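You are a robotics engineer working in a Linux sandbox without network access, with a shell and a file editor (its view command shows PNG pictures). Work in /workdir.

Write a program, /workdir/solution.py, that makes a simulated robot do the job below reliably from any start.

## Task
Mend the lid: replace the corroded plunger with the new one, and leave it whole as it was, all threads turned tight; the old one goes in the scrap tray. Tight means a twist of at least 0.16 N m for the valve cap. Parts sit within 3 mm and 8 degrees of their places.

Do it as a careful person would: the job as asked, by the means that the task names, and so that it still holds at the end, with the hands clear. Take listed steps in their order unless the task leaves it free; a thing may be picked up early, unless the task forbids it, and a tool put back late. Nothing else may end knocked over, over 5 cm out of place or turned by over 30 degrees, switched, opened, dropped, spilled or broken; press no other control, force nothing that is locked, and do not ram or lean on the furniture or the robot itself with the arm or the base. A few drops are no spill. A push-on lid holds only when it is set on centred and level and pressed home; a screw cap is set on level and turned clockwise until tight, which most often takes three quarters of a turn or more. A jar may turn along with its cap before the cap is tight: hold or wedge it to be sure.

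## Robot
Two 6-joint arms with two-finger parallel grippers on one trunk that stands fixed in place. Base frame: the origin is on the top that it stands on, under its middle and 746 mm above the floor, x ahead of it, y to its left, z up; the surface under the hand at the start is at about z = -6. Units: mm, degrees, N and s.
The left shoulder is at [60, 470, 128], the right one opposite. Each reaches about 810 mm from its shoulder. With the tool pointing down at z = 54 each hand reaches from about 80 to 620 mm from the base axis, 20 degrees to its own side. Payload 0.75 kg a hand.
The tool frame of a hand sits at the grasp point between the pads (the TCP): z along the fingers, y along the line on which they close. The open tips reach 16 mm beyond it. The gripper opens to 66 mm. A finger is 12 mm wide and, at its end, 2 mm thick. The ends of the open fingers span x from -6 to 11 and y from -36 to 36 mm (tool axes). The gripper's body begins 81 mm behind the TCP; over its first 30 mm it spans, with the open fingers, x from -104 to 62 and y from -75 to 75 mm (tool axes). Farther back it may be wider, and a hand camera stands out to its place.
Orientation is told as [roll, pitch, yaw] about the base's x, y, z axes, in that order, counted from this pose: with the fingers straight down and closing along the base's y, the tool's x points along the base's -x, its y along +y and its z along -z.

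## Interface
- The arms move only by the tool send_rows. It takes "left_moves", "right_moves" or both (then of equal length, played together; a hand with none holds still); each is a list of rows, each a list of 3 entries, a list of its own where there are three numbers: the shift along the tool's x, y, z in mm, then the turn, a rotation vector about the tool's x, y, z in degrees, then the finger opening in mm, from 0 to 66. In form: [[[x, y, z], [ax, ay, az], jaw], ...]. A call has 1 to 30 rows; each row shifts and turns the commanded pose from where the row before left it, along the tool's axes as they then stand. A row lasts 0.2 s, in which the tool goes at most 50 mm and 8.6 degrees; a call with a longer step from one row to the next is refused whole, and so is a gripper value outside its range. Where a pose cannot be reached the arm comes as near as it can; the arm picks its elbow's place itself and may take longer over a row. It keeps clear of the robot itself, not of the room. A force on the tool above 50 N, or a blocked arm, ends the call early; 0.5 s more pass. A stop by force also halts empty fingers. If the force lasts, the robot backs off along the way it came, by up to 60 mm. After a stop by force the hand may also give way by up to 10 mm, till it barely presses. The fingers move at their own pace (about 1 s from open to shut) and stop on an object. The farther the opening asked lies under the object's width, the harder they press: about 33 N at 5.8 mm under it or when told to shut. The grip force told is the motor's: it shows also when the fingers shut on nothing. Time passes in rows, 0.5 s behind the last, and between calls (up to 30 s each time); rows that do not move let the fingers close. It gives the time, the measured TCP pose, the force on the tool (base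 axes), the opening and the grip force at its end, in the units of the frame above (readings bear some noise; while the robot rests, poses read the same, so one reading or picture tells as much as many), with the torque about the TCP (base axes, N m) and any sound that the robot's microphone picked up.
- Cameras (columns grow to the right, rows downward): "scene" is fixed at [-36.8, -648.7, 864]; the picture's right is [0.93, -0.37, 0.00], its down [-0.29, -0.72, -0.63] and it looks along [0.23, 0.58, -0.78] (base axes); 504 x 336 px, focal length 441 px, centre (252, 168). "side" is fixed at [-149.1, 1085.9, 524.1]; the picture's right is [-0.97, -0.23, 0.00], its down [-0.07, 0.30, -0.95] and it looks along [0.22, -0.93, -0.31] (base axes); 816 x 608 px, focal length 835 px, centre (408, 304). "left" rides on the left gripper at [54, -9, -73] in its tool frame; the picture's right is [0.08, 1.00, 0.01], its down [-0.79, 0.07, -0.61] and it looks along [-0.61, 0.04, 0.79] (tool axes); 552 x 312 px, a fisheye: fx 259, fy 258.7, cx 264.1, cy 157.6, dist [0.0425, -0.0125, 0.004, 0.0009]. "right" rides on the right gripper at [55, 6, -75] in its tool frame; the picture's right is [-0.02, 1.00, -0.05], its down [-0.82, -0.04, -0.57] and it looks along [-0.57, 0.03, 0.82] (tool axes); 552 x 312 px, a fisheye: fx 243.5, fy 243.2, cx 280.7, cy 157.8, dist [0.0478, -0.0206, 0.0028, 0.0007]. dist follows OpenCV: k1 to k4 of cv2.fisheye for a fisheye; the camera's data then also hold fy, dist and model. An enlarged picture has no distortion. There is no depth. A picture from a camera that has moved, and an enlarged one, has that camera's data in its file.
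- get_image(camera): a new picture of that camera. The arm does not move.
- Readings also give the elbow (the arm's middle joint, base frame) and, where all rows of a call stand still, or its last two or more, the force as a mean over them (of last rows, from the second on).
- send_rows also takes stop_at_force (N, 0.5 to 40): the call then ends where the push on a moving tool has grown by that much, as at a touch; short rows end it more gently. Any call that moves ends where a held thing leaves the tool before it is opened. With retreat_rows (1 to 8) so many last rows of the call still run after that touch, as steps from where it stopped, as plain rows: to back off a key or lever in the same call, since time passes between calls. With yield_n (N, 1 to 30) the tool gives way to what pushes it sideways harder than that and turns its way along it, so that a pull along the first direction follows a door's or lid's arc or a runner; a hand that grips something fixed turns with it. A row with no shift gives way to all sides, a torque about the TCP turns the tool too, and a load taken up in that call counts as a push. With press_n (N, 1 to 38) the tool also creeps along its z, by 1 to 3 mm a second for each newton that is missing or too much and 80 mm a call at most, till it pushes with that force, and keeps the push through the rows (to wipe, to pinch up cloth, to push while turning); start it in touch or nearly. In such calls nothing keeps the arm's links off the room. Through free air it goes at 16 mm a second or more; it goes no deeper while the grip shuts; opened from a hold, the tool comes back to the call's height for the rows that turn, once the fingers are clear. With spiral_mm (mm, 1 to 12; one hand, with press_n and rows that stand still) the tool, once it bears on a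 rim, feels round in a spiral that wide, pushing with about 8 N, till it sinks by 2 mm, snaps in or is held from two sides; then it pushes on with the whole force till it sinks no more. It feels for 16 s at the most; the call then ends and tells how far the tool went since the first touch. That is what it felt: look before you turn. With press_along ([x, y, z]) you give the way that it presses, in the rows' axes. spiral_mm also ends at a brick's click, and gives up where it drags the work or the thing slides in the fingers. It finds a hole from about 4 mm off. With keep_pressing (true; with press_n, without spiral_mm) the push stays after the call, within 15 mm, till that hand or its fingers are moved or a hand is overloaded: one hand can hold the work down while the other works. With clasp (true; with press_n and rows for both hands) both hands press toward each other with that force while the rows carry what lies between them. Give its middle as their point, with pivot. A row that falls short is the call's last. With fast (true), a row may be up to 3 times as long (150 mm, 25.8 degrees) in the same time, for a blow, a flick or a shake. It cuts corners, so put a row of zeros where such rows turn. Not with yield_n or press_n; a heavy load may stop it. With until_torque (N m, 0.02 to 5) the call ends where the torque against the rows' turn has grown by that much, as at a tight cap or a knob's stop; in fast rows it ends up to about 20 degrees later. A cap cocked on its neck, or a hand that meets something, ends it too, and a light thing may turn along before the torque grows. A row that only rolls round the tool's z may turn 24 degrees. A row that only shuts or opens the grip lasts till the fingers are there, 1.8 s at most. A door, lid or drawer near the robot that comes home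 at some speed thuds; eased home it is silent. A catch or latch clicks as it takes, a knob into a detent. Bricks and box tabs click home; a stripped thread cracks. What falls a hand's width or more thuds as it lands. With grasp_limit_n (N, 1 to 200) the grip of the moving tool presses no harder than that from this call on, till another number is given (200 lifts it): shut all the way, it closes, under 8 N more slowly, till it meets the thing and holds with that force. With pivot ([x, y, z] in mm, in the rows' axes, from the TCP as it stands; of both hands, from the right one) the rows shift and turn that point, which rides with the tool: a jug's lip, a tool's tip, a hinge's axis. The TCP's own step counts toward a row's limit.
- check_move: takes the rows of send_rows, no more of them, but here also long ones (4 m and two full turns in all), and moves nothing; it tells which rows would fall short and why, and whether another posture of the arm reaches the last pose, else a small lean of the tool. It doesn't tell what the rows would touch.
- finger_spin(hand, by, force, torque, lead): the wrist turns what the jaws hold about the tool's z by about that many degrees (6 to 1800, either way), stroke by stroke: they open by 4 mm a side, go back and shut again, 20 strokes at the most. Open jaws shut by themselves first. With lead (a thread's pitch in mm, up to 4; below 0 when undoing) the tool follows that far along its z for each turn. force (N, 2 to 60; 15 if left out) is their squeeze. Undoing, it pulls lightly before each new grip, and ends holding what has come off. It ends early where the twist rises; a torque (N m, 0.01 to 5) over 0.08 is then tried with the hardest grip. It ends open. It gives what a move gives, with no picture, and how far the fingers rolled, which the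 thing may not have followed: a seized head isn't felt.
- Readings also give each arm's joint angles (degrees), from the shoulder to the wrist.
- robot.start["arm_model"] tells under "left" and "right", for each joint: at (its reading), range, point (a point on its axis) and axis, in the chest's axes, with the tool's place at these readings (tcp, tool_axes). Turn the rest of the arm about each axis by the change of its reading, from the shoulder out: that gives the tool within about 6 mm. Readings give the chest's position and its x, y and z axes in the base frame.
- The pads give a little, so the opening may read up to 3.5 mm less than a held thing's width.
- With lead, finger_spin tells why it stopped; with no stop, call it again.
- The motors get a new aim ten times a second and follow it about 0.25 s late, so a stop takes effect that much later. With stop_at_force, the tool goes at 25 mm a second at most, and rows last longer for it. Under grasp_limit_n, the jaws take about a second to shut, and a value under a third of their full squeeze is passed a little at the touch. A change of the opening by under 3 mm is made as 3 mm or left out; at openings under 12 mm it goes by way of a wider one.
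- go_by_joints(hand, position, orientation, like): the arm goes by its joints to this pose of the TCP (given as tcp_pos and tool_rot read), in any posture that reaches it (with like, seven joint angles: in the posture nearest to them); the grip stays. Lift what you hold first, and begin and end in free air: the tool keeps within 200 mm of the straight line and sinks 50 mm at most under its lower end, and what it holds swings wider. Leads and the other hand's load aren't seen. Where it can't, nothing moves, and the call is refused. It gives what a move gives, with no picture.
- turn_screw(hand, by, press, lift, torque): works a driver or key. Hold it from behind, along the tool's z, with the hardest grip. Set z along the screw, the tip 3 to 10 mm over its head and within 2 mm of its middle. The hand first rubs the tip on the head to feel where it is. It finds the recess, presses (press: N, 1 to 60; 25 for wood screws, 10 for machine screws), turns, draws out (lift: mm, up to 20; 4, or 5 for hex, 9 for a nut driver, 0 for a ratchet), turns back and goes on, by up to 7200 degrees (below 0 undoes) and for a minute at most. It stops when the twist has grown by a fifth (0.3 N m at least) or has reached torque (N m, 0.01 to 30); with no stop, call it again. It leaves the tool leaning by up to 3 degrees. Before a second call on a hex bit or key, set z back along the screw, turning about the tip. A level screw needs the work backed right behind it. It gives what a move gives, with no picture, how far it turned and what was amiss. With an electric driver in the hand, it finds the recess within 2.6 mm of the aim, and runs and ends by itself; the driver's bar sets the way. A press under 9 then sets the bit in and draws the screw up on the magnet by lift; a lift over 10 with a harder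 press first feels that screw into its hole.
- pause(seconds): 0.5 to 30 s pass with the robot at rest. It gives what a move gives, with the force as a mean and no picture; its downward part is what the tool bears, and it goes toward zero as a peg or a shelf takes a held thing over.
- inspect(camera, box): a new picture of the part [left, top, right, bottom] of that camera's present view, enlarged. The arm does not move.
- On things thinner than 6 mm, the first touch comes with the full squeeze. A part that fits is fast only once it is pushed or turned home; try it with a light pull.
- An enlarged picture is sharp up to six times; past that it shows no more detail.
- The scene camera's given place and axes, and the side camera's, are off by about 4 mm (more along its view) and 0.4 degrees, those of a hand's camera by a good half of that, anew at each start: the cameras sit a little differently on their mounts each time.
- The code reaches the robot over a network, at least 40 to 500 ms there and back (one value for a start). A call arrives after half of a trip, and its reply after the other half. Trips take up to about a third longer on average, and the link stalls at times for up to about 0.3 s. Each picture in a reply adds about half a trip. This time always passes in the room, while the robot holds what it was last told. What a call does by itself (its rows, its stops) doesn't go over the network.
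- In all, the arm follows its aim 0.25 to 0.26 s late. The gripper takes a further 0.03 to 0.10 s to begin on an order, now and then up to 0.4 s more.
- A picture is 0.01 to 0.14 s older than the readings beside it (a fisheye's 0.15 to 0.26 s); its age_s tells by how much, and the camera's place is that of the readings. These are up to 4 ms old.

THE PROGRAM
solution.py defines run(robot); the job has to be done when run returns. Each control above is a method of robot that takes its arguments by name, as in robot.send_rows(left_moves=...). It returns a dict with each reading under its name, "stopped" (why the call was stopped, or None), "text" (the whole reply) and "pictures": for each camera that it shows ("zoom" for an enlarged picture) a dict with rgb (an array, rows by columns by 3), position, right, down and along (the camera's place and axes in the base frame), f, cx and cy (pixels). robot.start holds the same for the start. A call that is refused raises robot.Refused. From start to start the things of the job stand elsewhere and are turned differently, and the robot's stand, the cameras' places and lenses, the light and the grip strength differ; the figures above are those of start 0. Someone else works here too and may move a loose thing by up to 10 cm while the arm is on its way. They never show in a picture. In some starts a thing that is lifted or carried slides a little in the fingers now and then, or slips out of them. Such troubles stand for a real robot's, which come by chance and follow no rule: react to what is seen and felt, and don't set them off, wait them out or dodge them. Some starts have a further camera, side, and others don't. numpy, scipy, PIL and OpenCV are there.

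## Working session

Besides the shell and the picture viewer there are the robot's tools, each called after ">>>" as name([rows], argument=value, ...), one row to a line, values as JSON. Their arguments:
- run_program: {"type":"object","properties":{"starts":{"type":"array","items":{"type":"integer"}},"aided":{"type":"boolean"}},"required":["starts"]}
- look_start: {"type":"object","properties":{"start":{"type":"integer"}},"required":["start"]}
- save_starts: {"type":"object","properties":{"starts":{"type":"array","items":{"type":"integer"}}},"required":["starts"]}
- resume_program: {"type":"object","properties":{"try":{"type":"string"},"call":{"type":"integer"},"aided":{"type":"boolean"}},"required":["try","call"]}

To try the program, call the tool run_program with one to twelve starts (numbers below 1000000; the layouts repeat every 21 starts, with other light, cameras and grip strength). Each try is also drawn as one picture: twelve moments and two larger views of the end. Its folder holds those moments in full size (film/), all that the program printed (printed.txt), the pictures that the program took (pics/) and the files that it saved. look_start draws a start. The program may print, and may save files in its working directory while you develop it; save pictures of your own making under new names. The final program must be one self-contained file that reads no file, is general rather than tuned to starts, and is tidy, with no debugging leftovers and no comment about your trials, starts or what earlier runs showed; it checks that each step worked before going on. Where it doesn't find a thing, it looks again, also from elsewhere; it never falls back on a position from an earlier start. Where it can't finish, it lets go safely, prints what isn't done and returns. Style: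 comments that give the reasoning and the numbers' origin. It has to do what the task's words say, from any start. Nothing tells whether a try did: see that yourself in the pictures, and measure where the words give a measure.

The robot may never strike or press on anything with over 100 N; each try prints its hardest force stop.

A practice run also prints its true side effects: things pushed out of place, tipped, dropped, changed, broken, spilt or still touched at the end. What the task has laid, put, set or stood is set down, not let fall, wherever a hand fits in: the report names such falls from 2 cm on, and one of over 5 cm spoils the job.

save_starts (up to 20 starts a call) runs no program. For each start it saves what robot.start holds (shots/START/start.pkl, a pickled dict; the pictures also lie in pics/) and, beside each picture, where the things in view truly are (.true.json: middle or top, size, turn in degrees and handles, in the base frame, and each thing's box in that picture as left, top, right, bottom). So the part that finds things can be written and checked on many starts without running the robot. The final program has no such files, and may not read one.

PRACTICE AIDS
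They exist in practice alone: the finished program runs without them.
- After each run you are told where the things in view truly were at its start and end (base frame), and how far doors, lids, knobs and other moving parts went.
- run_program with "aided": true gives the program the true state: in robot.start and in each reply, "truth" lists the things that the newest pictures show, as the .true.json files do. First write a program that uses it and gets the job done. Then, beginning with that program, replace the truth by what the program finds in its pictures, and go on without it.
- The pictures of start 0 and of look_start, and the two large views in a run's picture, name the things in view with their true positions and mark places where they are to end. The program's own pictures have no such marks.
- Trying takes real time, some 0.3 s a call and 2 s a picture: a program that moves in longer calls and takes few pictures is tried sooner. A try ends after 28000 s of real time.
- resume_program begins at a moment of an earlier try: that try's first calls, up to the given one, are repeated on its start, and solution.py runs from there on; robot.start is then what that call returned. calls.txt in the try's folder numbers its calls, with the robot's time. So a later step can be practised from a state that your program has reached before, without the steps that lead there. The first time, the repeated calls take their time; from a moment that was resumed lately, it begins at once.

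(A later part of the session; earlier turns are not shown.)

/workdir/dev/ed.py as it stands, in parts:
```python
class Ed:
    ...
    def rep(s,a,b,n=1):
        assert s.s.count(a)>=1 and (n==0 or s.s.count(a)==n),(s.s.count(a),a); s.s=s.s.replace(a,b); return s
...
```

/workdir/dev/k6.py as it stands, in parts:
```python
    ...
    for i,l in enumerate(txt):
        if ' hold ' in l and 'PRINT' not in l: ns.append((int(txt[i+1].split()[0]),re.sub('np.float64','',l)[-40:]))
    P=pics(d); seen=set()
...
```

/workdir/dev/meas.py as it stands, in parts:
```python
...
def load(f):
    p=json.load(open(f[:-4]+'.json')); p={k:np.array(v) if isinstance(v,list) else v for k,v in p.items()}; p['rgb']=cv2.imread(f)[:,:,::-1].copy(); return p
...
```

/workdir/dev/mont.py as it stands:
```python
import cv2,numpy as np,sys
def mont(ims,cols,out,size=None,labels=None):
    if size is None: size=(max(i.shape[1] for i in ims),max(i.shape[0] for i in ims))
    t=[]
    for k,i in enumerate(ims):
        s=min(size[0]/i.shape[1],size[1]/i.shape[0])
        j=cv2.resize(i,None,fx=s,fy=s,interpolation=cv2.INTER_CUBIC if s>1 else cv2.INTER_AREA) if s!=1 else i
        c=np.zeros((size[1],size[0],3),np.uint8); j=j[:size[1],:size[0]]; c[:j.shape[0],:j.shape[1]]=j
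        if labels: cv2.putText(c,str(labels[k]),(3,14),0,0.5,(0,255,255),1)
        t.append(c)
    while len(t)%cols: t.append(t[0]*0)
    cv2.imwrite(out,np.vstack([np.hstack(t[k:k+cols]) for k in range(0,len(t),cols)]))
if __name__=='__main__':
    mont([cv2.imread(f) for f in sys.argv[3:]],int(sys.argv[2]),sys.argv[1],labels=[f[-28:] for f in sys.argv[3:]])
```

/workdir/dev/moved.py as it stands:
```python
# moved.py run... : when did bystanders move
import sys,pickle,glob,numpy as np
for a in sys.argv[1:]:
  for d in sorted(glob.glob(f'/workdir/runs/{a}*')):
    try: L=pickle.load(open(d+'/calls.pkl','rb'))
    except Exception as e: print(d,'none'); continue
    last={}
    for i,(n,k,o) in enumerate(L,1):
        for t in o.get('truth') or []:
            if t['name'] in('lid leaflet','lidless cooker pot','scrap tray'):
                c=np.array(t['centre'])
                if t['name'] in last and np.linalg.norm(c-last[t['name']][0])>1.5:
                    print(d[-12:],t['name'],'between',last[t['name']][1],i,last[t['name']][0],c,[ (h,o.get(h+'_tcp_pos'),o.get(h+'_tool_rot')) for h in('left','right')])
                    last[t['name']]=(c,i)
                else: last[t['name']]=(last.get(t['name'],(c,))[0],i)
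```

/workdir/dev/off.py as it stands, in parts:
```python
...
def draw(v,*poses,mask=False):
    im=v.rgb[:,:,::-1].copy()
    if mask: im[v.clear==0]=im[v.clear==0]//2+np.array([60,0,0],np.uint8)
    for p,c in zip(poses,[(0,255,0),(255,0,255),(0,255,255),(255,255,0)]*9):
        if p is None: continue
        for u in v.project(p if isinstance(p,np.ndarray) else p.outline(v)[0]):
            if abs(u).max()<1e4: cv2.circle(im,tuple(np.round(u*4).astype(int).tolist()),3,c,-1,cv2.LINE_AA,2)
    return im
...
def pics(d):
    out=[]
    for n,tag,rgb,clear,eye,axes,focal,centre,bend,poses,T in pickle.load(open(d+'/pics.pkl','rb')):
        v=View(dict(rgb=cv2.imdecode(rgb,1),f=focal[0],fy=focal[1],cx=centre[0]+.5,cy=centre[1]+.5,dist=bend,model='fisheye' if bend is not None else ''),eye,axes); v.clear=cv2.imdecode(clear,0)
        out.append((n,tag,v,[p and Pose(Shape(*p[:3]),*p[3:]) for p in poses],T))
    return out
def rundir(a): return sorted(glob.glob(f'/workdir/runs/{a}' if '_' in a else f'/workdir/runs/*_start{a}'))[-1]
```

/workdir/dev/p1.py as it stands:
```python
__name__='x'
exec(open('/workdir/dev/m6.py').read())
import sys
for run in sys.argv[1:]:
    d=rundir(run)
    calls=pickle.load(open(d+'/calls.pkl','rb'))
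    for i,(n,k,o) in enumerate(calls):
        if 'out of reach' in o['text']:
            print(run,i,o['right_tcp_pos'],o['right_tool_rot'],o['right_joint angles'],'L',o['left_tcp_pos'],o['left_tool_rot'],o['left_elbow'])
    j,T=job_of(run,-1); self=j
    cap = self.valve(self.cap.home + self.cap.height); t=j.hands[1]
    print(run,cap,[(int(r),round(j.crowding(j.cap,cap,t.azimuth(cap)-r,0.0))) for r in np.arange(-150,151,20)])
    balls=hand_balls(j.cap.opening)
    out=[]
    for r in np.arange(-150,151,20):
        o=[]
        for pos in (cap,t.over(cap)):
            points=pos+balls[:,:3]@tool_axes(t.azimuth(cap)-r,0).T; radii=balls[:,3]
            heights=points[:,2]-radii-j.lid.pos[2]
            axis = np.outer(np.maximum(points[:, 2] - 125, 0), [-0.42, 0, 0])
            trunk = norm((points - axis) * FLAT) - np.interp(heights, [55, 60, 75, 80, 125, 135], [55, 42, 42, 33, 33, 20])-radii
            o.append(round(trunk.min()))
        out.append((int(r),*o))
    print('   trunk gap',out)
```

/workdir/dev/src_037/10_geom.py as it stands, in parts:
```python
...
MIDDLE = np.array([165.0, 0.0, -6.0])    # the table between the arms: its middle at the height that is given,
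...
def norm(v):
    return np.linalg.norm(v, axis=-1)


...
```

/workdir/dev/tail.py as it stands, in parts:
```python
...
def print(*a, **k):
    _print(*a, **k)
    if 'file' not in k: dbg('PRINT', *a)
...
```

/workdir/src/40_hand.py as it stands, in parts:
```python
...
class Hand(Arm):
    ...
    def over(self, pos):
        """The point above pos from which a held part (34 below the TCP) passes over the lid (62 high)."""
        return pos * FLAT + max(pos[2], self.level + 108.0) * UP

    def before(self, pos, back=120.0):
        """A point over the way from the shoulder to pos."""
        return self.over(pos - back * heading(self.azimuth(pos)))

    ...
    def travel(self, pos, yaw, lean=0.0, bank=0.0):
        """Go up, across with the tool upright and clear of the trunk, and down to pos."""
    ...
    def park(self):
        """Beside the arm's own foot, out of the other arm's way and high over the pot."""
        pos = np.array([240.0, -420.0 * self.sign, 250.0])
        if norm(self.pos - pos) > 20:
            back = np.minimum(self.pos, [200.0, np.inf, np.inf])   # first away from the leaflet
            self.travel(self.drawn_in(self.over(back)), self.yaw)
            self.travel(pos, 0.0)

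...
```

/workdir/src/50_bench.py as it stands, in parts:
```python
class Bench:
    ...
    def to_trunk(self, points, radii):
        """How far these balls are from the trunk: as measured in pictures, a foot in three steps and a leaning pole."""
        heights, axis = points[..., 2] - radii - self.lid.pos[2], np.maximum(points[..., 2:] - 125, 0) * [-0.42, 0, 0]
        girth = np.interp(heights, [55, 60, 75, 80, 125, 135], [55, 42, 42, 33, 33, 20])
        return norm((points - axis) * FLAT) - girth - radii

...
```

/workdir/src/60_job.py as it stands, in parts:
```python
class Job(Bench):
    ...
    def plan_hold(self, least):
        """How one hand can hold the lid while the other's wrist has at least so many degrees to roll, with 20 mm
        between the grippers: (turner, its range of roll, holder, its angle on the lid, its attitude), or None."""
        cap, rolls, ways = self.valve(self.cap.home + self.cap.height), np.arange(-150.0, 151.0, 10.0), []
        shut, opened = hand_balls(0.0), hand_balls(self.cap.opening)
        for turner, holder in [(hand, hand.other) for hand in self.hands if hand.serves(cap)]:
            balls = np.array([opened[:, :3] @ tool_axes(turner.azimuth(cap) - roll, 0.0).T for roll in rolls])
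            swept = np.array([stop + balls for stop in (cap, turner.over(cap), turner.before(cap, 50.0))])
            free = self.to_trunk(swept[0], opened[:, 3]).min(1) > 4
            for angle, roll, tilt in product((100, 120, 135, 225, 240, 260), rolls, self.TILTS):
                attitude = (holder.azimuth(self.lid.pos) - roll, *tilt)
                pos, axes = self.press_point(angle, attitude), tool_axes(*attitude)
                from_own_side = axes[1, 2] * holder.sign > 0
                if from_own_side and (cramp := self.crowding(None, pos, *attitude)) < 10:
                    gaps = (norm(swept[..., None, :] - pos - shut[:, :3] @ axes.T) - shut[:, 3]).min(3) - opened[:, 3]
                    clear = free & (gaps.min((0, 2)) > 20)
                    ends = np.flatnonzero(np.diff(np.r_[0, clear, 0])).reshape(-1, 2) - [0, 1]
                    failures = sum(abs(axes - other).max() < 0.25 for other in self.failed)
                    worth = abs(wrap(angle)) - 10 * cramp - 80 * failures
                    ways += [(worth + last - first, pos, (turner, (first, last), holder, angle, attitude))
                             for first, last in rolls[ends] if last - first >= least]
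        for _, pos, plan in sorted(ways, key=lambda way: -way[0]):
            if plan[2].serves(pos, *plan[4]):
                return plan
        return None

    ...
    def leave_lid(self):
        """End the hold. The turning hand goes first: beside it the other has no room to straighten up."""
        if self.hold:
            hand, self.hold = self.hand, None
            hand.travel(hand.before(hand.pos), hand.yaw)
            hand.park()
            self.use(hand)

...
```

```bash
cd /workdir && cat > dev/p2.py <<'EOF'
import sys,pickle,glob,numpy as np
n=0
for a in sys.argv[1:]:
  for d in sorted(glob.glob(f'/workdir/runs/{a}*')):
    try: L=pickle.load(open(d+'/calls.pkl','rb'))
    except Exception as e: continue
    n+=1
    for i,(nm,k,o) in enumerate(L):
        if 'left the tool' in o['text']:
            h='right' if 'right_moves' in k else 'left'
            p=L[i-1][2]
            j=i-1
            while h+'_grasp_force' not in L[j][2]: j-=1
            p=L[j][2]
            print(d[-12:],i+1,h,'before',p[h+'_tcp_pos'],p[h+'_gripper_width'],p[h+'_grasp_force'],'after',o[h+'_tcp_pos'],o[h+'_gripper_width'],o[h+'_grasp_force'],'step',round(max(np.linalg.norm(r[0]) for r in k[h+'_moves'])))
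print(n)
EOF
python dev/p2.py 03
```

```text
/033_start43 171 right before [183.6, 23.3, 98.3] 24.8 32.8 after [157.0, -92.5, 104.4] 0.0 16.9 step 26
/033_start54 150 right before [129.1, -185.2, 102.0] 26.2 33.1 after [101.1, -299.3, 104.5] 0.0 26.0 step 33
/033_start72 189 right before [101.6, 94.1, 55.6] 28.1 33.1 after [95.9, 91.0, 55.3] 0.0 23.5 step 0
/035_start67 468 right before [67.5, -139.2, 57.1] 25.8 33.3 after [67.2, -140.0, 107.3] 0.0 24.8 step 25
/035_start67 640 left before [144.3, 102.7, 103.9] 22.6 0.0 after [143.6, 102.1, 104.3] 0.0 22.7 step 4
/037_start41 265 right before [243.6, -420.2, 246.1] 28.2 33.4 after [104.5, -204.6, 138.1] 0.0 25.5 step 29
/037_start41 411 right before [199.4, -300.3, 14.8] 28.8 32.7 after [200.1, -300.1, 44.8] 0.0 23.7 step 9
/038_start77 260 right before [205.2, -35.5, 29.2] 28.7 33.4 after [206.4, -37.4, 54.7] 0.0 25.4 step 16
/038_start78 186 right before [237.3, -419.0, 249.7] 28.1 32.8 after [162.7, -251.2, 172.8] 0.0 23.0 step 28
/038_start79 317 right before [124.8, -22.5, 105.0] 24.5 0.1 after [126.4, -18.4, 110.2] 0.0 26.0 step 28
/038_start85 333 right before [219.6, -78.9, 97.9] 24.5 32.8 after [191.5, 17.9, 101.0] 0.0 24.7 step 13
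/038_start86 152 right before [237.5, -419.9, 243.2] 26.9 33.3 after [204.5, -219.6, 157.4] 0.0 20.3 step 29
/038_start87 153 right before [161.0, -5.7, 101.7] 23.9 33.1 after [134.2, -122.4, 107.8] 0.0 23.7 step 33
89
```

```bash
cd /workdir && python - <<'EOF'
exec(open('/workdir/dev/ed.py').read())
with Ed('60_job.py') as e:
    e.rep('''            free = self.to_trunk(swept[0], opened[:, 3]).min(1) > 4
''','''            free = self.to_trunk(swept[0], opened[:, 3]).min(1) > 15   # the robot keeps about 10 off its own body
''')
    e.rep('''        """End the hold. The turning hand goes first: beside it the other has no room to straighten up."""
''','''        """End the hold. The turning hand gives way first, as beside it the other has no room to straighten up:
        its gripper spans 75 sideways and the other's up to 110. It stays low, for it may carry the cap."""
''')
    e.rep('''            hand.travel(hand.before(hand.pos), hand.yaw)
            hand.park()
''','''            hand.travel(hand.before(hand.pos), hand.yaw)
            hand.travel(hand.over(MIDDLE + [0.0, hand.other.pos[1] - 230.0 * hand.sign, 0.0]), 0.0)
''')
EOF
dev/build.sh; sed -n 84,150p runs/038_start78/dbg.txt | sed -E 's/np.float64//g' | cut -c1-170 | grep -v -E "^[0-9]+ [0-9]+s (load|lid|round|settle)"
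```

```text
1790 solution.py
205 266s find valve cap 0.53 [  51.2 -194.7    8.7] [0.42, 0.44, 0.37] 
206 266s find valve cap 0.5 [  77.7 -218.3    8.7] [0.42, 0.44, 0.37, 0.46, 0.35] 
206 266s == valve cap on the table 
206 266s == corroded plunger on the valve 
216 286s grip 13.3 14.94 [ 2.7  0.6 35.6] [-0. -0. -1.] 
218 288s lift [-2.4 -2.2  6.4] [-2.  -0.9  0.4]   T: L[210,-49,18] y-95 t0 O[206,-88,45] y-93 t1
220 290s == corroded plunger in a hand 
224 294s tray [  97.9 -238.    -8. ]   T: L[209,-50,18] y-96 t0 O[106,-258,79] y-85 t0
237 307s touch [ 1.  -1.6  1.2]   T: O[102,-248,14] y-85 t0
241 312s spot corroded plunger 0.54 [  99.1 -239.4   11.4] [-0.  0.  1.] level -8.0 
242 312s in tray [  89.6 -237.7   -8. ] [  99.1 -239.4   11.4] 36 36 
242 312s == corroded plunger in the scrap tray 
242 312s == new plunger on the table 
242 312s plan 15.3 left 270.0 0.0 
249 327s spot new plunger 0.0 None None level -2.7   T: N[98,267,4] y2 t90
249 327s PRINT Trying again: the new plunger is not where it was 
251 330s == new plunger not found 
264 336s find new plunger 0.26 [ 94.  240.7   1.5] [0.4] 
265 336s find new plunger 0.25 [ 97.5 240.2   1.5] [0.4, 0.36] 
292 352s find new plunger 0.26 [ 99.9 271.8  22.9] [0.45] 
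292 352s == new plunger on the table 
292 352s plan 14.3 left -88.87 0.0 
295 361s spot new plunger 0.41 [101.3 274.7   3.9] [ 0. -1. -0.] level -2.7 
295 361s fine 0.41 [101.3 274.6   3.6] [ 0. -1.  0.] 0.76 
296 361s plan 14.3 left -88.14 -40.0 
301 368s spot new plunger 0.46 [100.7 273.7   6.2] [ 0. -1. -0.] level -2.7 
301 368s fine 0.47 [100.7 273.6   7.8] [ 0. -1. -0.] 0.67 
302 368s plan 11.3 left -88.33 -40.0 
304 371s spot new plunger 0.45 [101.1 273.8   6.6] [ 0. -1.  0.] level -2.7 
304 371s fine 0.48 [101.1 273.5   8.8] [ 0. -1. -0.] 0.71 
316 384s grip 13.3 14.8 [17.4 -0.2 23.5] [-0.8  0.  -0.6] 
318 386s == new plunger in a hand 
318 386s spot for new plunger 2.56 (array([ 200.6, -195.3,   25.6]), -47.78209165158336) 49.54 
334 408s touch [ 0.2  1.1 13.4]   T: N[191,-208,28] y-4 t1
338 413s spot new plunger 0.7 [ 205.8 -199.5    6. ] [-0. -0.  1.] level -2.7   T: N[191,-208,11] y-4 t0
338 413s == new plunger on the table 
338 413s plan 4.1 right 135.0 0.0 
346 432s spot new plunger 0.6 [ 188.5 -200.6    6.8] [ 0. -0.  1.] level -8.0 
347 432s plan 1.1 right 135.0 0.0 
349 434s spot new plunger 0.82 [ 188.7 -200.9    7.7] [-0.  0.  1.] level -8.0 
355 441s grip 13.3 15.09 [ 2.3 -0.5 32. ] [-0.  0. -1.] 
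357 443s == new plunger in a hand 
370 455s aligned [ 0.6 -0.2  0.4]   T: N[206,-89,58] y32 t1
385 469s down [-0.   1.4 -0.6]   T: L[210,-49,17] y-96 t0 N[206,-87,38] y32 t1
392 479s == new plunger on the valve 
392 479s == valve cap on the table 
392 479s plan 54.3 right 152.59 0.0 
396 486s spot valve cap 0.39 [  64.4 -199.7    7.4] [ 0.9 -0.5  0. ] level -8.0 
396 486s fine 0.64 [  66.9 -201.1   10.9] [ 0.8 -0.6  0. ] 0.88 
397 486s plan 36.3 right 140.75 50.0 
402 494s spot valve cap 0.26 [  61.8 -209.1   -0.6] [ 0.7 -0.7 -0. ] level -8.0 
402 494s fine 0.39 [  63.1 -208.9    0. ] [ 0.8 -0.6  0. ] 0.67 
402 494s plan 50.7 right 140.25 50.0 
404 497s spot valve cap 0.41 [  68.  -213.5    5.2] [ 0.7 -0.7 -0. ] level -8.0 
404 497s fine 0.53 [  66.3 -212.8    3.4] [ 0.8 -0.6  0. ] 0.7 
```

>>> run_program(starts=[83,41,78,86,90,91,92,94,95,96,97,98], aided=true)

```text
start 83: the program ran to its end; ended at 1138 s after 731 calls; force stops 0; side effects: none; picture: runs/039_start83/film.png
truly, at the start (base frame, mm): aluminium cooker lid middle [46.0, 147.0, 15.0], turned -85.0 degrees; vent weight middle [43.0, 185.0, 31.0], turned -85.0 degrees; new plunger middle [165.0, 145.0, 8.0], turned 27.0 degrees; valve cap middle [49.0, 109.0, 38.0], turned 15.0 degrees; scrap top [148.0, -8.0, -3.0], turned -153.0 degrees; lidless cooker pot middle [405.0, -372.0, 67.0], turned -20.0 degrees; lid leaflet middle [414.0, 73.0, 120.0], turned -94.0 degrees
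truly, at the end (base frame, mm): aluminium cooker lid middle [46.0, 144.0, 15.0], turned -75.0 degrees; vent weight middle [36.0, 180.0, 31.0], turned -75.0 degrees; new plunger middle [56.0, 107.0, 35.0], turned 114.0 degrees; valve cap middle [56.0, 107.0, 38.0], turned 58.0 degrees; corroded plunger middle [154.0, -4.0, 12.0], turned -77.0 degrees; scrap top [148.0, -8.0, -3.0], turned -153.0 degrees; lidless cooker pot middle [405.0, -372.0, 67.0], turned -20.0 degrees; lid leaflet middle [414.0, 73.0, 120.0], turned -94.0 degrees
Trying again: stopped in row 3 (left hand): the held thing left the tool; the commanded pose is now the measured one
Done: the new plunger is in, the valve cap is tight, and the corroded plunger is in the scrap tray.

start 41: the program ran to its end; ended at 823 s after 617 calls; force stops 0; side effects: none; picture: runs/039_start41/film.png
truly, at the start (base frame, mm): aluminium cooker lid middle [46.0, 147.0, 15.0], turned -85.0 degrees; vent weight middle [43.0, 185.0, 31.0], turned -85.0 degrees; new plunger middle [165.0, 145.0, 8.0], turned 27.0 degrees; valve cap middle [49.0, 109.0, 38.0], turned 15.0 degrees; scrap top [148.0, -8.0, -3.0], turned -153.0 degrees; lidless cooker pot middle [405.0, -372.0, 67.0], turned -20.0 degrees; lid leaflet middle [414.0, 73.0, 120.0], turned -94.0 degrees
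truly, at the end (base frame, mm): aluminium cooker lid middle [58.0, 120.0, 15.0], turned -82.0 degrees; vent weight middle [52.0, 157.0, 31.0], turned -82.0 degrees; new plunger middle [63.0, 82.0, 35.0], turned 20.0 degrees; valve cap middle [63.0, 82.0, 38.0], turned 151.0 degrees; corroded plunger middle [148.0, -6.0, 12.0], turned -88.0 degrees; scrap top [148.0, -8.0, -3.0], turned -153.0 degrees; lidless cooker pot middle [405.0, -372.0, 67.0], turned -20.0 degrees; lid leaflet middle [414.0, 73.0, 120.0], turned -94.0 degrees
Trying again: the right arm fell short
Trying again: the right arm fell short
Done: the new plunger is in, the valve cap is tight, and the corroded plunger is in the scrap tray.

start 78: the program ran to its end; ended at 829 s after 676 calls; force stops 0; side effects: none; picture: runs/039_start78/film.png
truly, at the start (base frame, mm): aluminium cooker lid middle [214.0, -45.0, 18.0], turned -93.0 degrees; vent weight middle [216.0, -6.0, 34.0], turned -93.0 degrees; new plunger middle [101.0, 172.0, 11.0], turned -45.0 degrees; valve cap middle [212.0, -83.0, 42.0], turned 104.0 degrees; scrap top [106.0, -254.0, 0.0], turned -90.0 degrees; lid leaflet middle [418.0, -84.0, 122.0], turned -105.0 degrees; lidless cooker pot middle [396.0, -526.0, 75.0], turned -59.0 degrees; scrap tray middle [106.0, -254.0, 7.0], turned -90.0 degrees
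truly, at the end (base frame, mm): aluminium cooker lid middle [214.0, -55.0, 18.0], turned -97.0 degrees; vent weight middle [219.0, -18.0, 34.0], turned -97.0 degrees; new plunger middle [209.0, -93.0, 38.0], turned 154.0 degrees; valve cap middle [210.0, -93.0, 41.0], turned 44.0 degrees; corroded plunger middle [109.0, -252.0, 14.0], turned -85.0 degrees; scrap top [106.0, -252.0, 0.0], turned -90.0 degrees; lidless cooker pot middle [396.0, -526.0, 75.0], turned -59.0 degrees; scrap tray middle [106.0, -252.0, 7.0], turned -90.0 degrees; lid leaflet middle [418.0, -84.0, 122.0], turned -105.0 degrees
Trying again: stopped in row 6 (right hand): the held thing left the tool; the commanded pose is now the measured one
Done: the new plunger is in, the valve cap is tight, and the corroded plunger is in the scrap tray.

start 86: the program ran to its end; ended at 494 s after 360 calls; force stops 7, the hardest at 57 N; side effects: cl pot was pushed out of place; picture: runs/039_start86/film.png
truly, at the start (base frame, mm): aluminium cooker lid middle [190.0, 63.0, 14.0], turned -97.0 degrees; vent weight middle [195.0, 99.0, 30.0], turned -97.0 degrees; new plunger middle [223.0, 215.0, 7.0], turned -101.0 degrees; valve cap middle [186.0, 26.0, 37.0], turned 116.0 degrees; scrap top [67.0, -163.0, -3.0], turned -103.0 degrees; lid leaflet middle [438.0, 39.0, 135.0], turned -110.0 degrees; scrap tray middle [67.0, -163.0, 4.0], turned -103.0 degrees; lidless cooker pot middle [376.0, -412.0, 77.0], turned -80.0 degrees
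truly, at the end (base frame, mm): aluminium cooker lid middle [189.0, 55.0, 14.0], turned -99.0 degrees; vent weight middle [195.0, 92.0, 30.0], turned -99.0 degrees; new plunger middle [279.0, 233.0, 1.0], turned -71.0 degrees; valve cap middle [143.0, -59.0, 10.0], turned 10.0 degrees; corroded plunger middle [69.0, -168.0, 11.0], turned -84.0 degrees; scrap top [67.0, -163.0, -3.0], turned -103.0 degrees; lidless cooker pot middle [385.0, -387.0, 77.0], turned -120.0 degrees; scrap tray middle [67.0, -163.0, 4.0], turned -103.0 degrees
Trying again: the new plunger is not where it was
Trying again: the new plunger is not where it was
Trying again: the new plunger is not where it was
Trying again: stopped in row 5 (right hand): the force on the tool passed its limit at 50 N (the readings are from after the stop); the commanded pose is now the measured one
Trying again: stopped in row 5 (right hand): the force on the tool passed its limit at 55 N (the readings are from after the stop); the commanded pose is now the measured one
Trying again: stopped in row 5 (right hand): the force on the tool passed its limit at 56 N (the readings are from after the stop); the commanded pose is now the measured one
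Trying again: stopped in row 5 (right hand): the force on the tool passed its limit at 55 N (the readings are from after the stop); the commanded pose is now the measured one
Trying again: stopped in row 5 (right hand): the force on the tool passed its limit at 56 N (the readings are from after the stop); the commanded pose is now the measured one
Trying again: stopped in row 5 (right hand): the force on the tool passed its limit at 57 N (the readings are from after the stop); the commanded pose is now the measured one
Not done: stopped in row 5 (right hand): the force on the tool passed its limit at 56 N (the readings are from after the stop); the commanded pose is now the measured one.
the valve cap is on the table; the corroded plunger is in the scrap tray; the new plunger is on the table; the cap has not been tightened.

start 90: the program ran to its end; ended at 832 s after 565 calls; force stops 0; side effects: none; picture: runs/039_start90/film.png
truly, at the start (base frame, mm): aluminium cooker lid middle [172.0, 63.0, 20.0], turned -80.0 degrees; vent weight middle [166.0, 100.0, 36.0], turned -80.0 degrees; new plunger middle [34.0, 163.0, 13.0], turned 103.0 degrees; valve cap middle [179.0, 27.0, 43.0], turned -172.0 degrees; scrap top [156.0, -190.0, 4.0], turned -90.0 degrees; lid leaflet middle [420.0, 64.0, 133.0], turned -88.0 degrees; lidless cooker pot middle [489.0, -282.0, 78.0], turned -27.0 degrees; scrap tray middle [156.0, -190.0, 11.0], turned -90.0 degrees
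truly, at the end (base frame, mm): aluminium cooker lid middle [166.0, 56.0, 20.0], turned -87.0 degrees; vent weight middle [164.0, 93.0, 36.0], turned -87.0 degrees; new plunger middle [168.0, 19.0, 40.0], turned 21.0 degrees; valve cap middle [168.0, 19.0, 42.0], turned -128.0 degrees; corroded plunger middle [158.0, -200.0, 17.0], turned -84.0 degrees; scrap top [156.0, -189.0, 4.0], turned -90.0 degrees; lidless cooker pot middle [489.0, -282.0, 78.0], turned -27.0 degrees; scrap tray middle [156.0, -189.0, 11.0], turned -90.0 degrees; lid leaflet middle [420.0, 64.0, 133.0], turned -88.0 degrees
Done: the new plunger is in, the valve cap is tight, and the corroded plunger is in the scrap tray.

start 91: the program ran to its end; ended at 761 s after 595 calls; force stops 0; side effects: none; picture: runs/039_start91/film.png
truly, at the start (base frame, mm): aluminium cooker lid middle [164.0, 31.0, 21.0], turned -114.0 degrees; vent weight middle [179.0, 65.0, 37.0], turned -114.0 degrees; new plunger middle [228.0, 222.0, 14.0], turned -162.0 degrees; valve cap middle [148.0, -4.0, 44.0], turned -114.0 degrees; scrap top [205.0, -185.0, 4.0], turned -83.0 degrees; lid leaflet middle [416.0, 195.0, 132.0], turned -74.0 degrees; scrap tray middle [205.0, -185.0, 10.0], turned -83.0 degrees; lidless cooker pot middle [475.0, -374.0, 74.0], turned -51.0 degrees
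truly, at the end (base frame, mm): aluminium cooker lid middle [167.0, 16.0, 21.0], turned -115.0 degrees; vent weight middle [183.0, 50.0, 37.0], turned -115.0 degrees; new plunger middle [151.0, -18.0, 41.0], turned 47.0 degrees; valve cap middle [151.0, -18.0, 44.0], turned 65.0 degrees; corroded plunger middle [207.0, -190.0, 18.0], turned -107.0 degrees; scrap top [205.0, -185.0, 4.0], turned -83.0 degrees; lidless cooker pot middle [475.0, -374.0, 74.0], turned -51.0 degrees; lid leaflet middle [416.0, 195.0, 132.0], turned -74.0 degrees; scrap tray middle [205.0, -185.0, 10.0], turned -83.0 degrees
Done: the new plunger is in, the valve cap is tight, and the corroded plunger is in the scrap tray.

start 92: the program ran to its end; ended at 853 s after 492 calls; force stops 0; side effects: none; picture: runs/039_start92/film.png
truly, at the start (base frame, mm): aluminium cooker lid middle [257.0, -102.0, 15.0], turned -96.0 degrees; vent weight middle [261.0, -66.0, 31.0], turned -96.0 degrees; new plunger middle [8.0, -142.0, 9.0], turned -121.0 degrees; valve cap middle [253.0, -139.0, 39.0], turned 103.0 degrees; scrap top [185.0, -261.0, -1.0], turned -84.0 degrees; lidless cooker pot middle [513.0, -392.0, 68.0], turned -102.0 degrees; scrap tray middle [185.0, -261.0, 6.0], turned -84.0 degrees
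truly, at the end (base frame, mm): aluminium cooker lid middle [257.0, -109.0, 15.0], turned -100.0 degrees; vent weight middle [263.0, -73.0, 31.0], turned -99.0 degrees; new plunger middle [251.0, -145.0, 36.0], turned -113.0 degrees; valve cap middle [251.0, -145.0, 38.0], turned -147.0 degrees; corroded plunger middle [187.0, -256.0, 13.0], turned -96.0 degrees; scrap top [185.0, -261.0, -1.0], turned -84.0 degrees; scrap tray middle [185.0, -261.0, 6.0], turned -84.0 degrees; lidless cooker pot middle [513.0, -392.0, 68.0], turned -102.0 degrees
Done: the new plunger is in, the valve cap is tight, and the corroded plunger is in the scrap tray.

start 94: the program ran to its end; ended at 905 s after 524 calls; force stops 0; side effects: none; picture: runs/039_start94/film.png
truly, at the start (base frame, mm): aluminium cooker lid middle [199.0, -66.0, 19.0], turned -132.0 degrees; vent weight middle [222.0, -40.0, 33.0], turned -132.0 degrees; new plunger middle [256.0, 58.0, 12.0], turned 128.0 degrees; valve cap middle [176.0, -92.0, 40.0], turned 148.0 degrees; scrap top [133.0, -298.0, 4.0], turned -93.0 degrees; lid leaflet middle [454.0, -88.0, 122.0], turned -96.0 degrees; lidless cooker pot middle [519.0, -485.0, 83.0], turned -86.0 degrees; scrap tray middle [133.0, -298.0, 11.0], turned -93.0 degrees
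truly, at the end (base frame, mm): aluminium cooker lid middle [202.0, -72.0, 19.0], turned -131.0 degrees; vent weight middle [224.0, -46.0, 33.0], turned -131.0 degrees; new plunger middle [180.0, -98.0, 37.0], turned 132.0 degrees; valve cap middle [180.0, -98.0, 39.0], turned 20.0 degrees; corroded plunger middle [140.0, -294.0, 17.0], turned -131.0 degrees; scrap top [133.0, -298.0, 4.0], turned -93.0 degrees; scrap tray middle [133.0, -298.0, 11.0], turned -93.0 degrees; lidless cooker pot middle [519.0, -485.0, 83.0], turned -86.0 degrees; lid leaflet middle [454.0, -88.0, 122.0], turned -96.0 degrees
Done: the new plunger is in, the valve cap is tight, and the corroded plunger is in the scrap tray.

start 95: the program ran to its end; ended at 719 s after 557 calls; force stops 0; side effects: none; picture: runs/039_start95/film.png
truly, at the start (base frame, mm): aluminium cooker lid middle [213.0, 19.0, 13.0], turned -136.0 degrees; vent weight middle [239.0, 45.0, 29.0], turned -136.0 degrees; new plunger middle [115.0, 149.0, 6.0], turned 97.0 degrees; valve cap middle [187.0, -6.0, 35.0], turned -8.0 degrees; scrap top [148.0, -198.0, -3.0], turned -96.0 degrees; lid leaflet middle [502.0, 103.0, 127.0], turned -83.0 degrees; scrap tray middle [148.0, -198.0, 4.0], turned -96.0 degrees; lidless cooker pot middle [486.0, -434.0, 70.0], turned -91.0 degrees
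truly, at the end (base frame, mm): aluminium cooker lid middle [214.0, 8.0, 13.0], turned -135.0 degrees; vent weight middle [240.0, 33.0, 29.0], turned -135.0 degrees; new plunger middle [188.0, -18.0, 33.0], turned 138.0 degrees; valve cap middle [188.0, -18.0, 35.0], turned 55.0 degrees; corroded plunger middle [161.0, -191.0, 11.0], turned -133.0 degrees; scrap top [148.0, -198.0, -3.0], turned -96.0 degrees; lidless cooker pot middle [486.0, -434.0, 70.0], turned -91.0 degrees; scrap tray middle [148.0, -198.0, 4.0], turned -96.0 degrees; lid leaflet middle [502.0, 103.0, 127.0], turned -83.0 degrees
Done: the new plunger is in, the valve cap is tight, and the corroded plunger is in the scrap tray.

start 96: the program ran to its end; ended at 771 s after 595 calls; force stops 0; side effects: none; picture: runs/039_start96/film.png
truly, at the start (base frame, mm): aluminium cooker lid middle [125.0, -152.0, 16.0], turned -85.0 degrees; vent weight middle [122.0, -117.0, 31.0], turned -85.0 degrees; new plunger middle [108.0, 214.0, 12.0], turned -92.0 degrees; valve cap middle [128.0, -188.0, 37.0], turned -85.0 degrees; scrap top [179.0, -324.0, 0.0], turned -94.0 degrees; lid leaflet middle [483.0, -40.0, 134.0], turned -87.0 degrees; scrap tray middle [179.0, -324.0, 7.0], turned -94.0 degrees; lidless cooker pot middle [506.0, -524.0, 77.0], turned -69.0 degrees
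truly, at the end (base frame, mm): aluminium cooker lid middle [125.0, -150.0, 16.0], turned -82.0 degrees; vent weight middle [120.0, -116.0, 31.0], turned -82.0 degrees; new plunger middle [130.0, -186.0, 35.0], turned 11.0 degrees; valve cap middle [130.0, -185.0, 37.0], turned 122.0 degrees; corroded plunger middle [184.0, -315.0, 14.0], turned -51.0 degrees; scrap top [179.0, -324.0, 0.0], turned -94.0 degrees; scrap tray middle [179.0, -324.0, 7.0], turned -94.0 degrees; lidless cooker pot middle [506.0, -524.0, 77.0], turned -69.0 degrees
Done: the new plunger is in, the valve cap is tight, and the corroded plunger is in the scrap tray.

start 97: the program ran to its end; ended at 697 s after 525 calls; force stops 0; side effects: none; picture: runs/039_start97/film.png
truly, at the start (base frame, mm): aluminium cooker lid middle [179.0, 93.0, 11.0], turned -38.0 degrees; vent weight middle [151.0, 115.0, 27.0], turned -38.0 degrees; new plunger middle [85.0, 287.0, 5.0], turned 2.0 degrees; valve cap middle [208.0, 71.0, 33.0], turned -38.0 degrees; scrap top [166.0, -203.0, -5.0], turned -92.0 degrees; lid leaflet middle [457.0, 42.0, 119.0], turned -81.0 degrees; scrap tray middle [166.0, -203.0, 1.0], turned -92.0 degrees; lidless cooker pot middle [469.0, -308.0, 75.0], turned -104.0 degrees
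truly, at the end (base frame, mm): aluminium cooker lid middle [180.0, 89.0, 11.0], turned -44.0 degrees; vent weight middle [154.0, 114.0, 27.0], turned -44.0 degrees; new plunger middle [207.0, 64.0, 31.0], turned 137.0 degrees; valve cap middle [207.0, 64.0, 33.0], turned 83.0 degrees; corroded plunger middle [174.0, -207.0, 8.0], turned -39.0 degrees; scrap top [166.0, -203.0, -5.0], turned -92.0 degrees; lidless cooker pot middle [469.0, -308.0, 75.0], turned -104.0 degrees; scrap tray middle [166.0, -203.0, 1.0], turned -92.0 degrees
Done: the new plunger is in, the valve cap is tight, and the corroded plunger is in the scrap tray.

start 98: the program ran to its end; ended at 812 s after 544 calls; force stops 0; side effects: none; picture: runs/039_start98/film.png
truly, at the start (base frame, mm): aluminium cooker lid middle [164.0, 88.0, 16.0], turned -169.0 degrees; vent weight middle [202.0, 95.0, 33.0], turned -169.0 degrees; new plunger middle [86.0, 285.0, 9.0], turned -4.0 degrees; valve cap middle [126.0, 81.0, 40.0], turned -79.0 degrees; scrap top [131.0, -157.0, -1.0], turned -108.0 degrees; lidless cooker pot middle [474.0, -339.0, 75.0], turned -99.0 degrees; lid leaflet middle [436.0, 54.0, 135.0], turned -93.0 degrees
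truly, at the end (base frame, mm): aluminium cooker lid middle [164.0, 88.0, 16.0], turned 175.0 degrees; vent weight middle [202.0, 84.0, 33.0], turned 175.0 degrees; new plunger middle [125.0, 91.0, 37.0], turned 65.0 degrees; valve cap middle [125.0, 91.0, 40.0], turned 148.0 degrees; corroded plunger middle [141.0, -153.0, 13.0], turned -168.0 degrees; scrap top [132.0, -157.0, -1.0], turned -108.0 degrees; lidless cooker pot middle [474.0, -339.0, 75.0], turned -99.0 degrees; scrap tray middle [132.0, -157.0, 6.0], turned -108.0 degrees; lid leaflet middle [436.0, 54.0, 135.0], turned -93.0 degrees
Done: the new plunger is in, the valve cap is tight, and the corroded plunger is in the scrap tray.
```

```bash
cd /workdir && sed -n '/== new plunger/,$p' runs/039_start86/dbg.txt | sed -E 's/np.float64//g' | cut -c1-200 | head -70; python dev/moved.py 039_start86 | cut -c1-260; grep -n -E "hold |!!|PRINT|slide" runs/039_start41/dbg.txt | sed -E 's/np.float64//g' | cut -c1-220; python dev/p1.py 039_start41
```

```text
226 321s == new plunger on the table 
226 321s plan 3.4 left 300.0 0.0 
232 333s spot new plunger 0.28 [264.6 231.9  10.1] [ 0. -0. -1.] level -3.4   T: N[279,233,1] y-71 t90
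232 333s fine 0.28 [268.6 233.6  -2. ] [-0.  0.  1.] 0.51 
232 333s PRINT Trying again: the new plunger is not where it was 
234 336s == new plunger not found 
248 342s find new plunger 0.29 [266.  213.6   1.1] [0.32, 0.23] 
249 342s find new plunger 0.27 [266.7 213.8   1.2] [0.32, 0.23, 0.34, 0.23] 
250 342s find new plunger 0.26 [ 110.1 -206.9    1.2] [0.32, 0.23, 0.34, 0.23, 0.28, 0.26, 0.08] 
260 342s find new plunger 0.52 [294.  230.2   1.3] [0.72] 
260 342s == new plunger on the table 
260 342s plan 4.7 left -161.42 0.0 
263 364s spot new plunger 0.59 [276.6 234.    3. ] [-1.  -0.3 -0. ] level -3.4 
263 364s fine 0.72 [276.4 234.3   2.8] [-0.9 -0.3  0. ] 0.82 
264 364s plan 4.3 left 20.19 50.0 
269 377s spot new plunger 0.28 [278.1 244.6  -4.6] [ 0.9  0.5 -0. ] level -3.4 
269 377s fine 0.28 [277.6 243.8  -2.3] [-0.9 -0.3  0. ] 0.8 
269 377s PRINT Trying again: the new plunger is not where it was 
271 380s == new plunger not found 
286 390s find new plunger 0.3 [266.4 213.3   1.2] [0.33, 0.25] 
287 390s find new plunger 0.28 [266.4 213.9   1.2] [0.33, 0.25, 0.36, 0.29] 
297 390s find new plunger 0.51 [294.  230.1   1.3] [0.71] 
297 390s == new plunger on the table 
297 390s plan 4.7 left -161.43 0.0 
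300 411s spot new plunger 0.61 [276.5 234.    3.4] [-1.  -0.3  0. ] level -3.4 
300 411s fine 0.7 [276.5 234.4   3.6] [-0.9 -0.3  0. ] 0.81 
301 411s plan 4.3 left 20.38 50.0 
306 424s spot new plunger 0.0 [266.7 231.7  10.5] [-0. -0.  1.] level -3.4 
306 424s PRINT Trying again: the new plunger is not where it was 
308 427s == new plunger not found 
323 437s find new plunger 0.29 [270.2 214.9  21.6] [0.74] 
333 437s find new plunger 0.46 [ 360.4 -303.5    1.1] [0.46, 0.33, -0.03] 
334 437s find new plunger 0.39 [ 360.2 -305.1    1.1] [0.46, 0.33, -0.03, 0.46, 0.36, -0.04] 
335 437s find new plunger 0.39 [ 361.4 -319.3    1.1] [0.46, 0.33, -0.03, 0.46, 0.36, -0.04, 0.44, 0.06] 
335 437s == new plunger on the table 
335 437s plan 22.7 right 121.19 0.0 
337 458s !! stops so far: 1, the hardest at 50 N / stopped in row 5 (right hand): the force on the tool passed its limit at 50 N (the readings are from after the stop); the commanded pose is now the m
337 458s PRINT Trying again: stopped in row 5 (right hand): the force on the tool passed its limit at 50 N (the readings are from after the stop); the commanded pose is now the measured one 
338 459s !! stops so far: 1, the hardest at 50 N 
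339 460s !! stops so far: 1, the hardest at 50 N 
339 460s == new plunger on the table 
339 460s plan 19.7 right 121.19 0.0 
340 462s !! stops so far: 2, the hardest at 55 N / stopped in row 5 (right hand): the force on the tool passed its limit at 55 N (the readings are from after the stop); the commanded pose is now the m
340 462s PRINT Trying again: stopped in row 5 (right hand): the force on the tool passed its limit at 55 N (the readings are from after the stop); the commanded pose is now the measured one 
341 463s !! stops so far: 2, the hardest at 55 N 
342 464s !! stops so far: 2, the hardest at 55 N 
342 464s == new plunger on the table 
342 464s plan 19.7 right 121.19 0.0 
343 466s !! stops so far: 3, the hardest at 56 N / stopped in row 5 (right hand): the force on the tool passed its limit at 56 N (the readings are from after the stop); the commanded pose is now the m
343 466s PRINT Trying again: stopped in row 5 (right hand): the force on the tool passed its limit at 56 N (the readings are from after the stop); the commanded pose is now the measured one 
344 467s !! stops so far: 3, the hardest at 56 N 
345 468s !! stops so far: 3, the hardest at 56 N 
345 468s == new plunger on the table 
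345 468s plan 19.7 right 121.19 0.0 
346 470s !! stops so far: 4, the hardest at 56 N / stopped in row 5 (right hand): the force on the tool passed its limit at 55 N (the readings are from after the stop); the commanded pose is now the m
346 470s PRINT Trying again: stopped in row 5 (right hand): the force on the tool passed its limit at 55 N (the readings are from after the stop); the commanded pose is now the measured one 
347 472s !! stops so far: 4, the hardest at 56 N 
348 473s !! stops so far: 4, the hardest at 56 N 
348 473s == new plunger on the table 
348 473s plan 19.7 right 121.19 0.0 
349 474s !! stops so far: 5, the hardest at 56 N / stopped in row 5 (right hand): the force on the tool passed its limit at 56 N (the readings are from after the stop); the commanded pose is now the m
349 474s PRINT Trying again: stopped in row 5 (right hand): the force on the tool passed its limit at 56 N (the readings are from after the stop); the commanded pose is now the measured one 
350 476s !! stops so far: 5, the hardest at 56 N 
351 477s !! stops so far: 5, the hardest at 56 N 
351 477s == new plunger on the table 
351 477s plan 19.7 right 121.19 0.0 
352 479s !! stops so far: 6, the hardest at 57 N / stopped in row 5 (right hand): the force on the tool passed its limit at 57 N (the readings are from after the stop); the commanded pose is now the m
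352 479s PRINT Trying again: stopped in row 5 (right hand): the force on the tool passed its limit at 57 N (the readings are from after the stop); the commanded pose is now the measured one 
353 480s !! stops so far: 6, the hardest at 57 N 
354 481s !! stops so far: 6, the hardest at 57 N 
/039_start86 lidless cooker pot between 335 336 [ 376. -412.   77.] [ 383. -386.   77.] [('left', [240.6, 420.5, 247.9], [-3.6, 1.5, -1.0]), ('right', [353.3, -283.1, 100.1], [-0.7, 2.4, 122.9])]
/039_start86 lidless cooker pot between 336 337 [ 383. -386.   77.] [ 384. -382.   80.] [('left', [240.7, 420.5, 247.9], [-3.6, 1.5, -1.0]), ('right', [359.3, -272.6, 85.9], [-5.2, 1.9, 123.2])]
/039_start86 lidless cooker pot between 338 339 [ 384. -382.   80.] [ 384. -386.   77.] [('left', [240.7, 420.5, 247.9], [-3.6, 1.5, -1.0]), ('right', [358.5, -270.5, 98.6], [0.0, 2.6, 123.1])]
15:43 55s slide [ 21.2 -21.2  -0. ] 
20:58 76s hold right ((-100.0), (150.0)) 225 ((-208.90900579225888), -28.0, 28.0) 
61:151 225s !! right hand out of reach, approached as far as the arm can: row 2 (row 2: the arm would meet the robot's body; short by 15.0 mm and 0.0 degrees) 
62:151 225s PRINT Trying again: the right arm fell short 
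116:355 469s hold right ((-100.0), (150.0)) 225 ((-209.02845835281238), -28.0, 28.0) 
119:386 511s !! right hand out of reach, approached as far as the arm can: row 2 (row 2: the arm would meet the robot's body; short by 9.0 mm and 0.0 degrees) 
120:386 511s PRINT Trying again: the right arm fell short 
122:400 541s hold right ((-40.0), (150.0)) 225 ((-239.02845835281238), -28.0, -28.0) 
159:612 812s PRINT Done: the new plunger is in, the valve cap is tight, and the corroded plunger is in the scrap tray. 
039_start41 150 [75.0, -30.7, 109.3] [0.3, 3.0, -172.0] [89.4, 18.4, 0.0, 88.1, -3.2, 73.3, -97.7] L [8.5, 161.1, 29.8] [29.1, 31.4, 153.5] [42.1, 434.2, 431.0]
039_start41 385 [81.1, -33.5, 98.9] [1.6, 4.0, -172.3] [89.2, 19.2, 0.0, 88.9, -4.5, 72.8, -97.1] L [12.8, 160.6, 30.4] [29.2, 30.6, 153.2] [45.1, 437.1, 432.0]
039_start41 [67.51 89.15 55.46] [(-150, 165), (-130, 166), (-110, 68), (-90, 45), (-70, 51), (-50, 55), (-30, 39), (-10, 29), (10, 45), (30, 45), (50, 45), (70, 45), (90, 45), (110, 48), (130, 56), (150, 47)]
   trunk gap [(-150, -7, 9), (-130, -7, 9), (-110, 5, 12), (-90, 24, 33), (-70, 13, 32), (-50, 11, 29), (-30, 19, 34), (-10, 28, 45), (10, 34, 57), (30, 24, 47), (50, 25, 44), (70, 34, 52), (90, 24, 42), (110, 15, 33), (130, 11, 29), (150, 16, 34)]
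```

View /workdir/runs/039_start86/film.png

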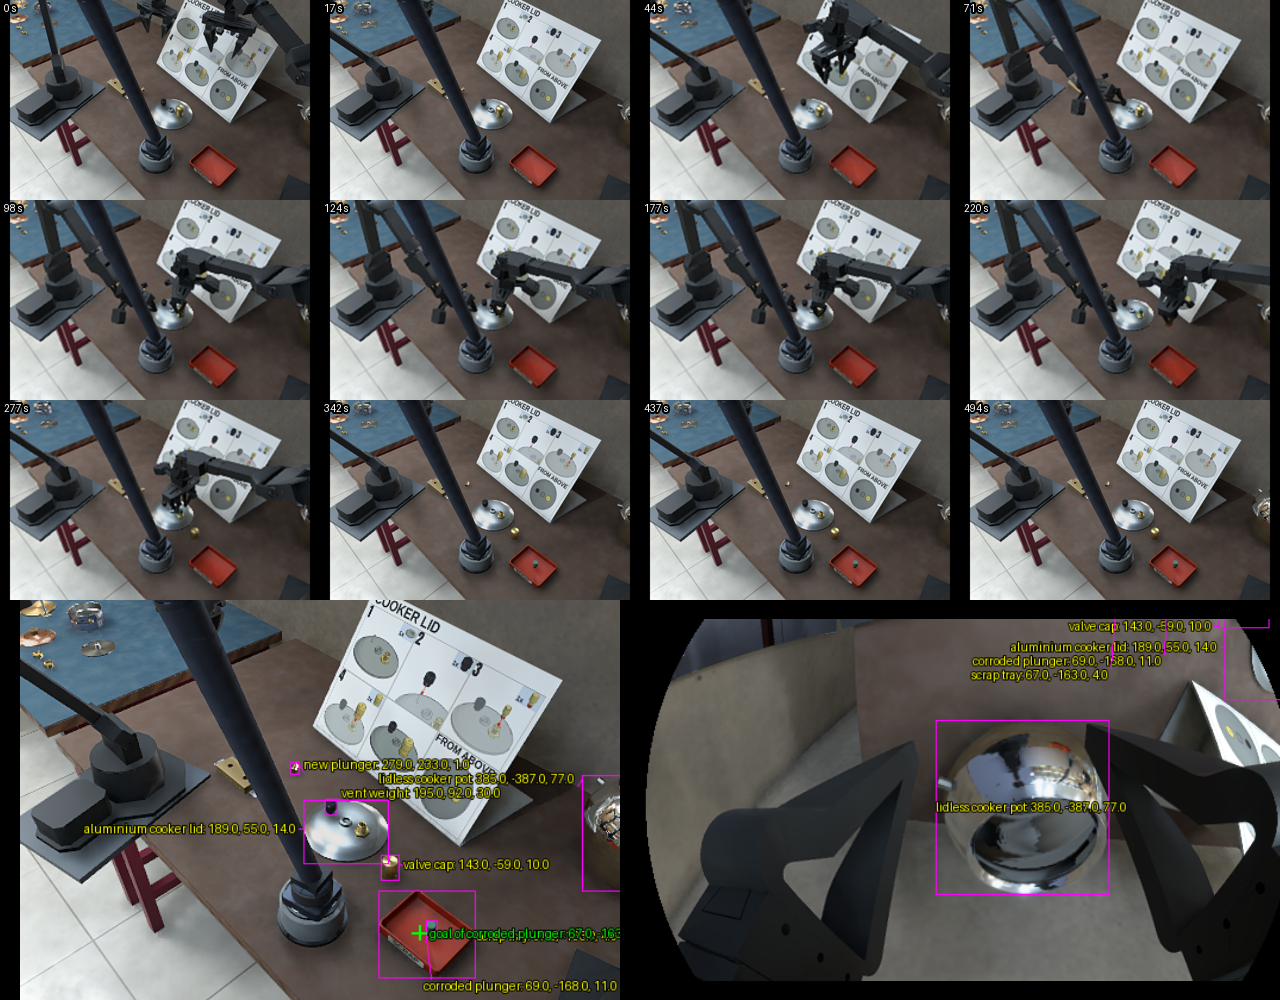

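```bash
cd /workdir && cat dev/show.py | head -40; cat dev/off.py
```

```text
# show.py start:sel[,sel] ...   sel = tag or call number
exec(open('/workdir/dev/off.py').read())
I=[];L=[]
for a in sys.argv[1:]:
    k,sel=a.split(':'); sel=sel.split(',')
    for n,tag,v,P,T in pics(rundir(k)):
        if tag in sel or str(n) in sel or sel==['']: I.append(draw(v,*([] if 'raw' in sel else P))); L.append(f'{k} {n} {tag}')
c=min(len(I),int(np.ceil((len(I)*2)**.5))); w=min(480,1600//c); mont(I,c,'/workdir/dev/a.png',size=(w,w),labels=L); print(len(I))
import sys,pickle,glob,os; sys.path.insert(0,'/workdir/dev')
from mont import mont
for f in sorted(glob.glob('/workdir/src/*.py')): exec(compile(open(f).read(),f,'exec'))
from scipy.optimize import least_squares
np.set_printoptions(precision=2,suppress=True,linewidth=220)
def loadlog(d):
    L=[l[:3] for l in pickle.load(open(d+'/log.pkl','rb'))]
    for n,k,o in L:
        for p in (o.get('pictures') or {}).values():
            if p['rgb'].ndim<3: p['rgb']=cv2.imdecode(p['rgb'],1)
    return L
def draw(v,*poses,mask=False):
    im=v.rgb[:,:,::-1].copy()
    if mask: im[v.clear==0]=im[v.clear==0]//2+np.array([60,0,0],np.uint8)
    for p,c in zip(poses,[(0,255,0),(255,0,255),(0,255,255),(255,255,0)]*9):
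        if p is None: continue
        for u in v.project(p if isinstance(p,np.ndarray) else p.outline(v)[0]):
            if abs(u).max()<1e4: cv2.circle(im,tuple(np.round(u*4).astype(int).tolist()),3,c,-1,cv2.LINE_AA,2)
    return im
def rd(o,h): return np.array(o[h+'_tcp_pos']),Rotation.from_euler('xyz',o[h+'_tool_rot'],degrees=True).as_matrix()@TOOL_DOWN
class Fake:
    def __init__(s,st): s.start=st
def dataset(d):
    """views of a logged run: list of dict(cam,kind,view,truth,hand state)"""
    L=loadlog(d); f=Fake(L[0][2]); H={h:Hand(f,h) for h in('left','right')}; T={t['name']:t for t in L[0][2].get('truth') or []}; out=[]
    for h in H:
        for n,k,o in L[::-1]:
            if n=='inspect' and k['camera']==h:
                sn=H[h].snap; H[h].snap=lambda *a,o=o:o['pictures']['zoom']; H[h].find_eye(); H[h].snap=sn; break
    for i,(n,k,o) in enumerate(L[1:],1):
        T={**T,**{t['name']:t for t in o.get('truth') or []}}
        for h in H:
            if h+'_tcp_pos' in o: H[h].note(o)
        if n in('get_image','inspect'):
            c=k['camera']; p=o['pictures'][c if n=='get_image' else 'zoom']
            out.append(dict(i=i,cam=c,zoom=n=='inspect',pic=p,v=H[c].view_of(p) if c in H else View(p),T=T,w=H[c].width if c in H else 0,q=H[c].q if c in H else 0))
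    return H,out

RUNS=[1,2,3,4,5,6,7,8,9,10,12,17]
import time
def dbg(*a,**k): pass
def pics(d):
    out=[]
    for n,tag,rgb,clear,eye,axes,focal,centre,bend,poses,T in pickle.load(open(d+'/pics.pkl','rb')):
        v=View(dict(rgb=cv2.imdecode(rgb,1),f=focal[0],fy=focal[1],cx=centre[0]+.5,cy=centre[1]+.5,dist=bend,model='fisheye' if bend is not None else ''),eye,axes); v.clear=cv2.imdecode(clear,0)
        out.append((n,tag,v,[p and Pose(Shape(*p[:3]),*p[3:]) for p in poses],T))
    return out
def rundir(a): return sorted(glob.glob(f'/workdir/runs/{a}' if '_' in a else f'/workdir/runs/*_start{a}'))[-1]
```

```bash
cd /workdir && python - <<'EOF'
exec(open('/workdir/dev/off.py').read())
I=[];L=[]
for n,tag,v,P,T in pics(rundir('039_start86')):
    if (n,tag) in [(232,'spot'),(263,'fine'),(269,'fine'),(306,'spot'),(323,'find'),(333,'find')]: I.append(draw(v,*P)); L.append(f'{n} {tag}')
mont(I,3,'/workdir/dev/a.png',size=(420,420),labels=L)
EOF
```

```text
(no output)
```

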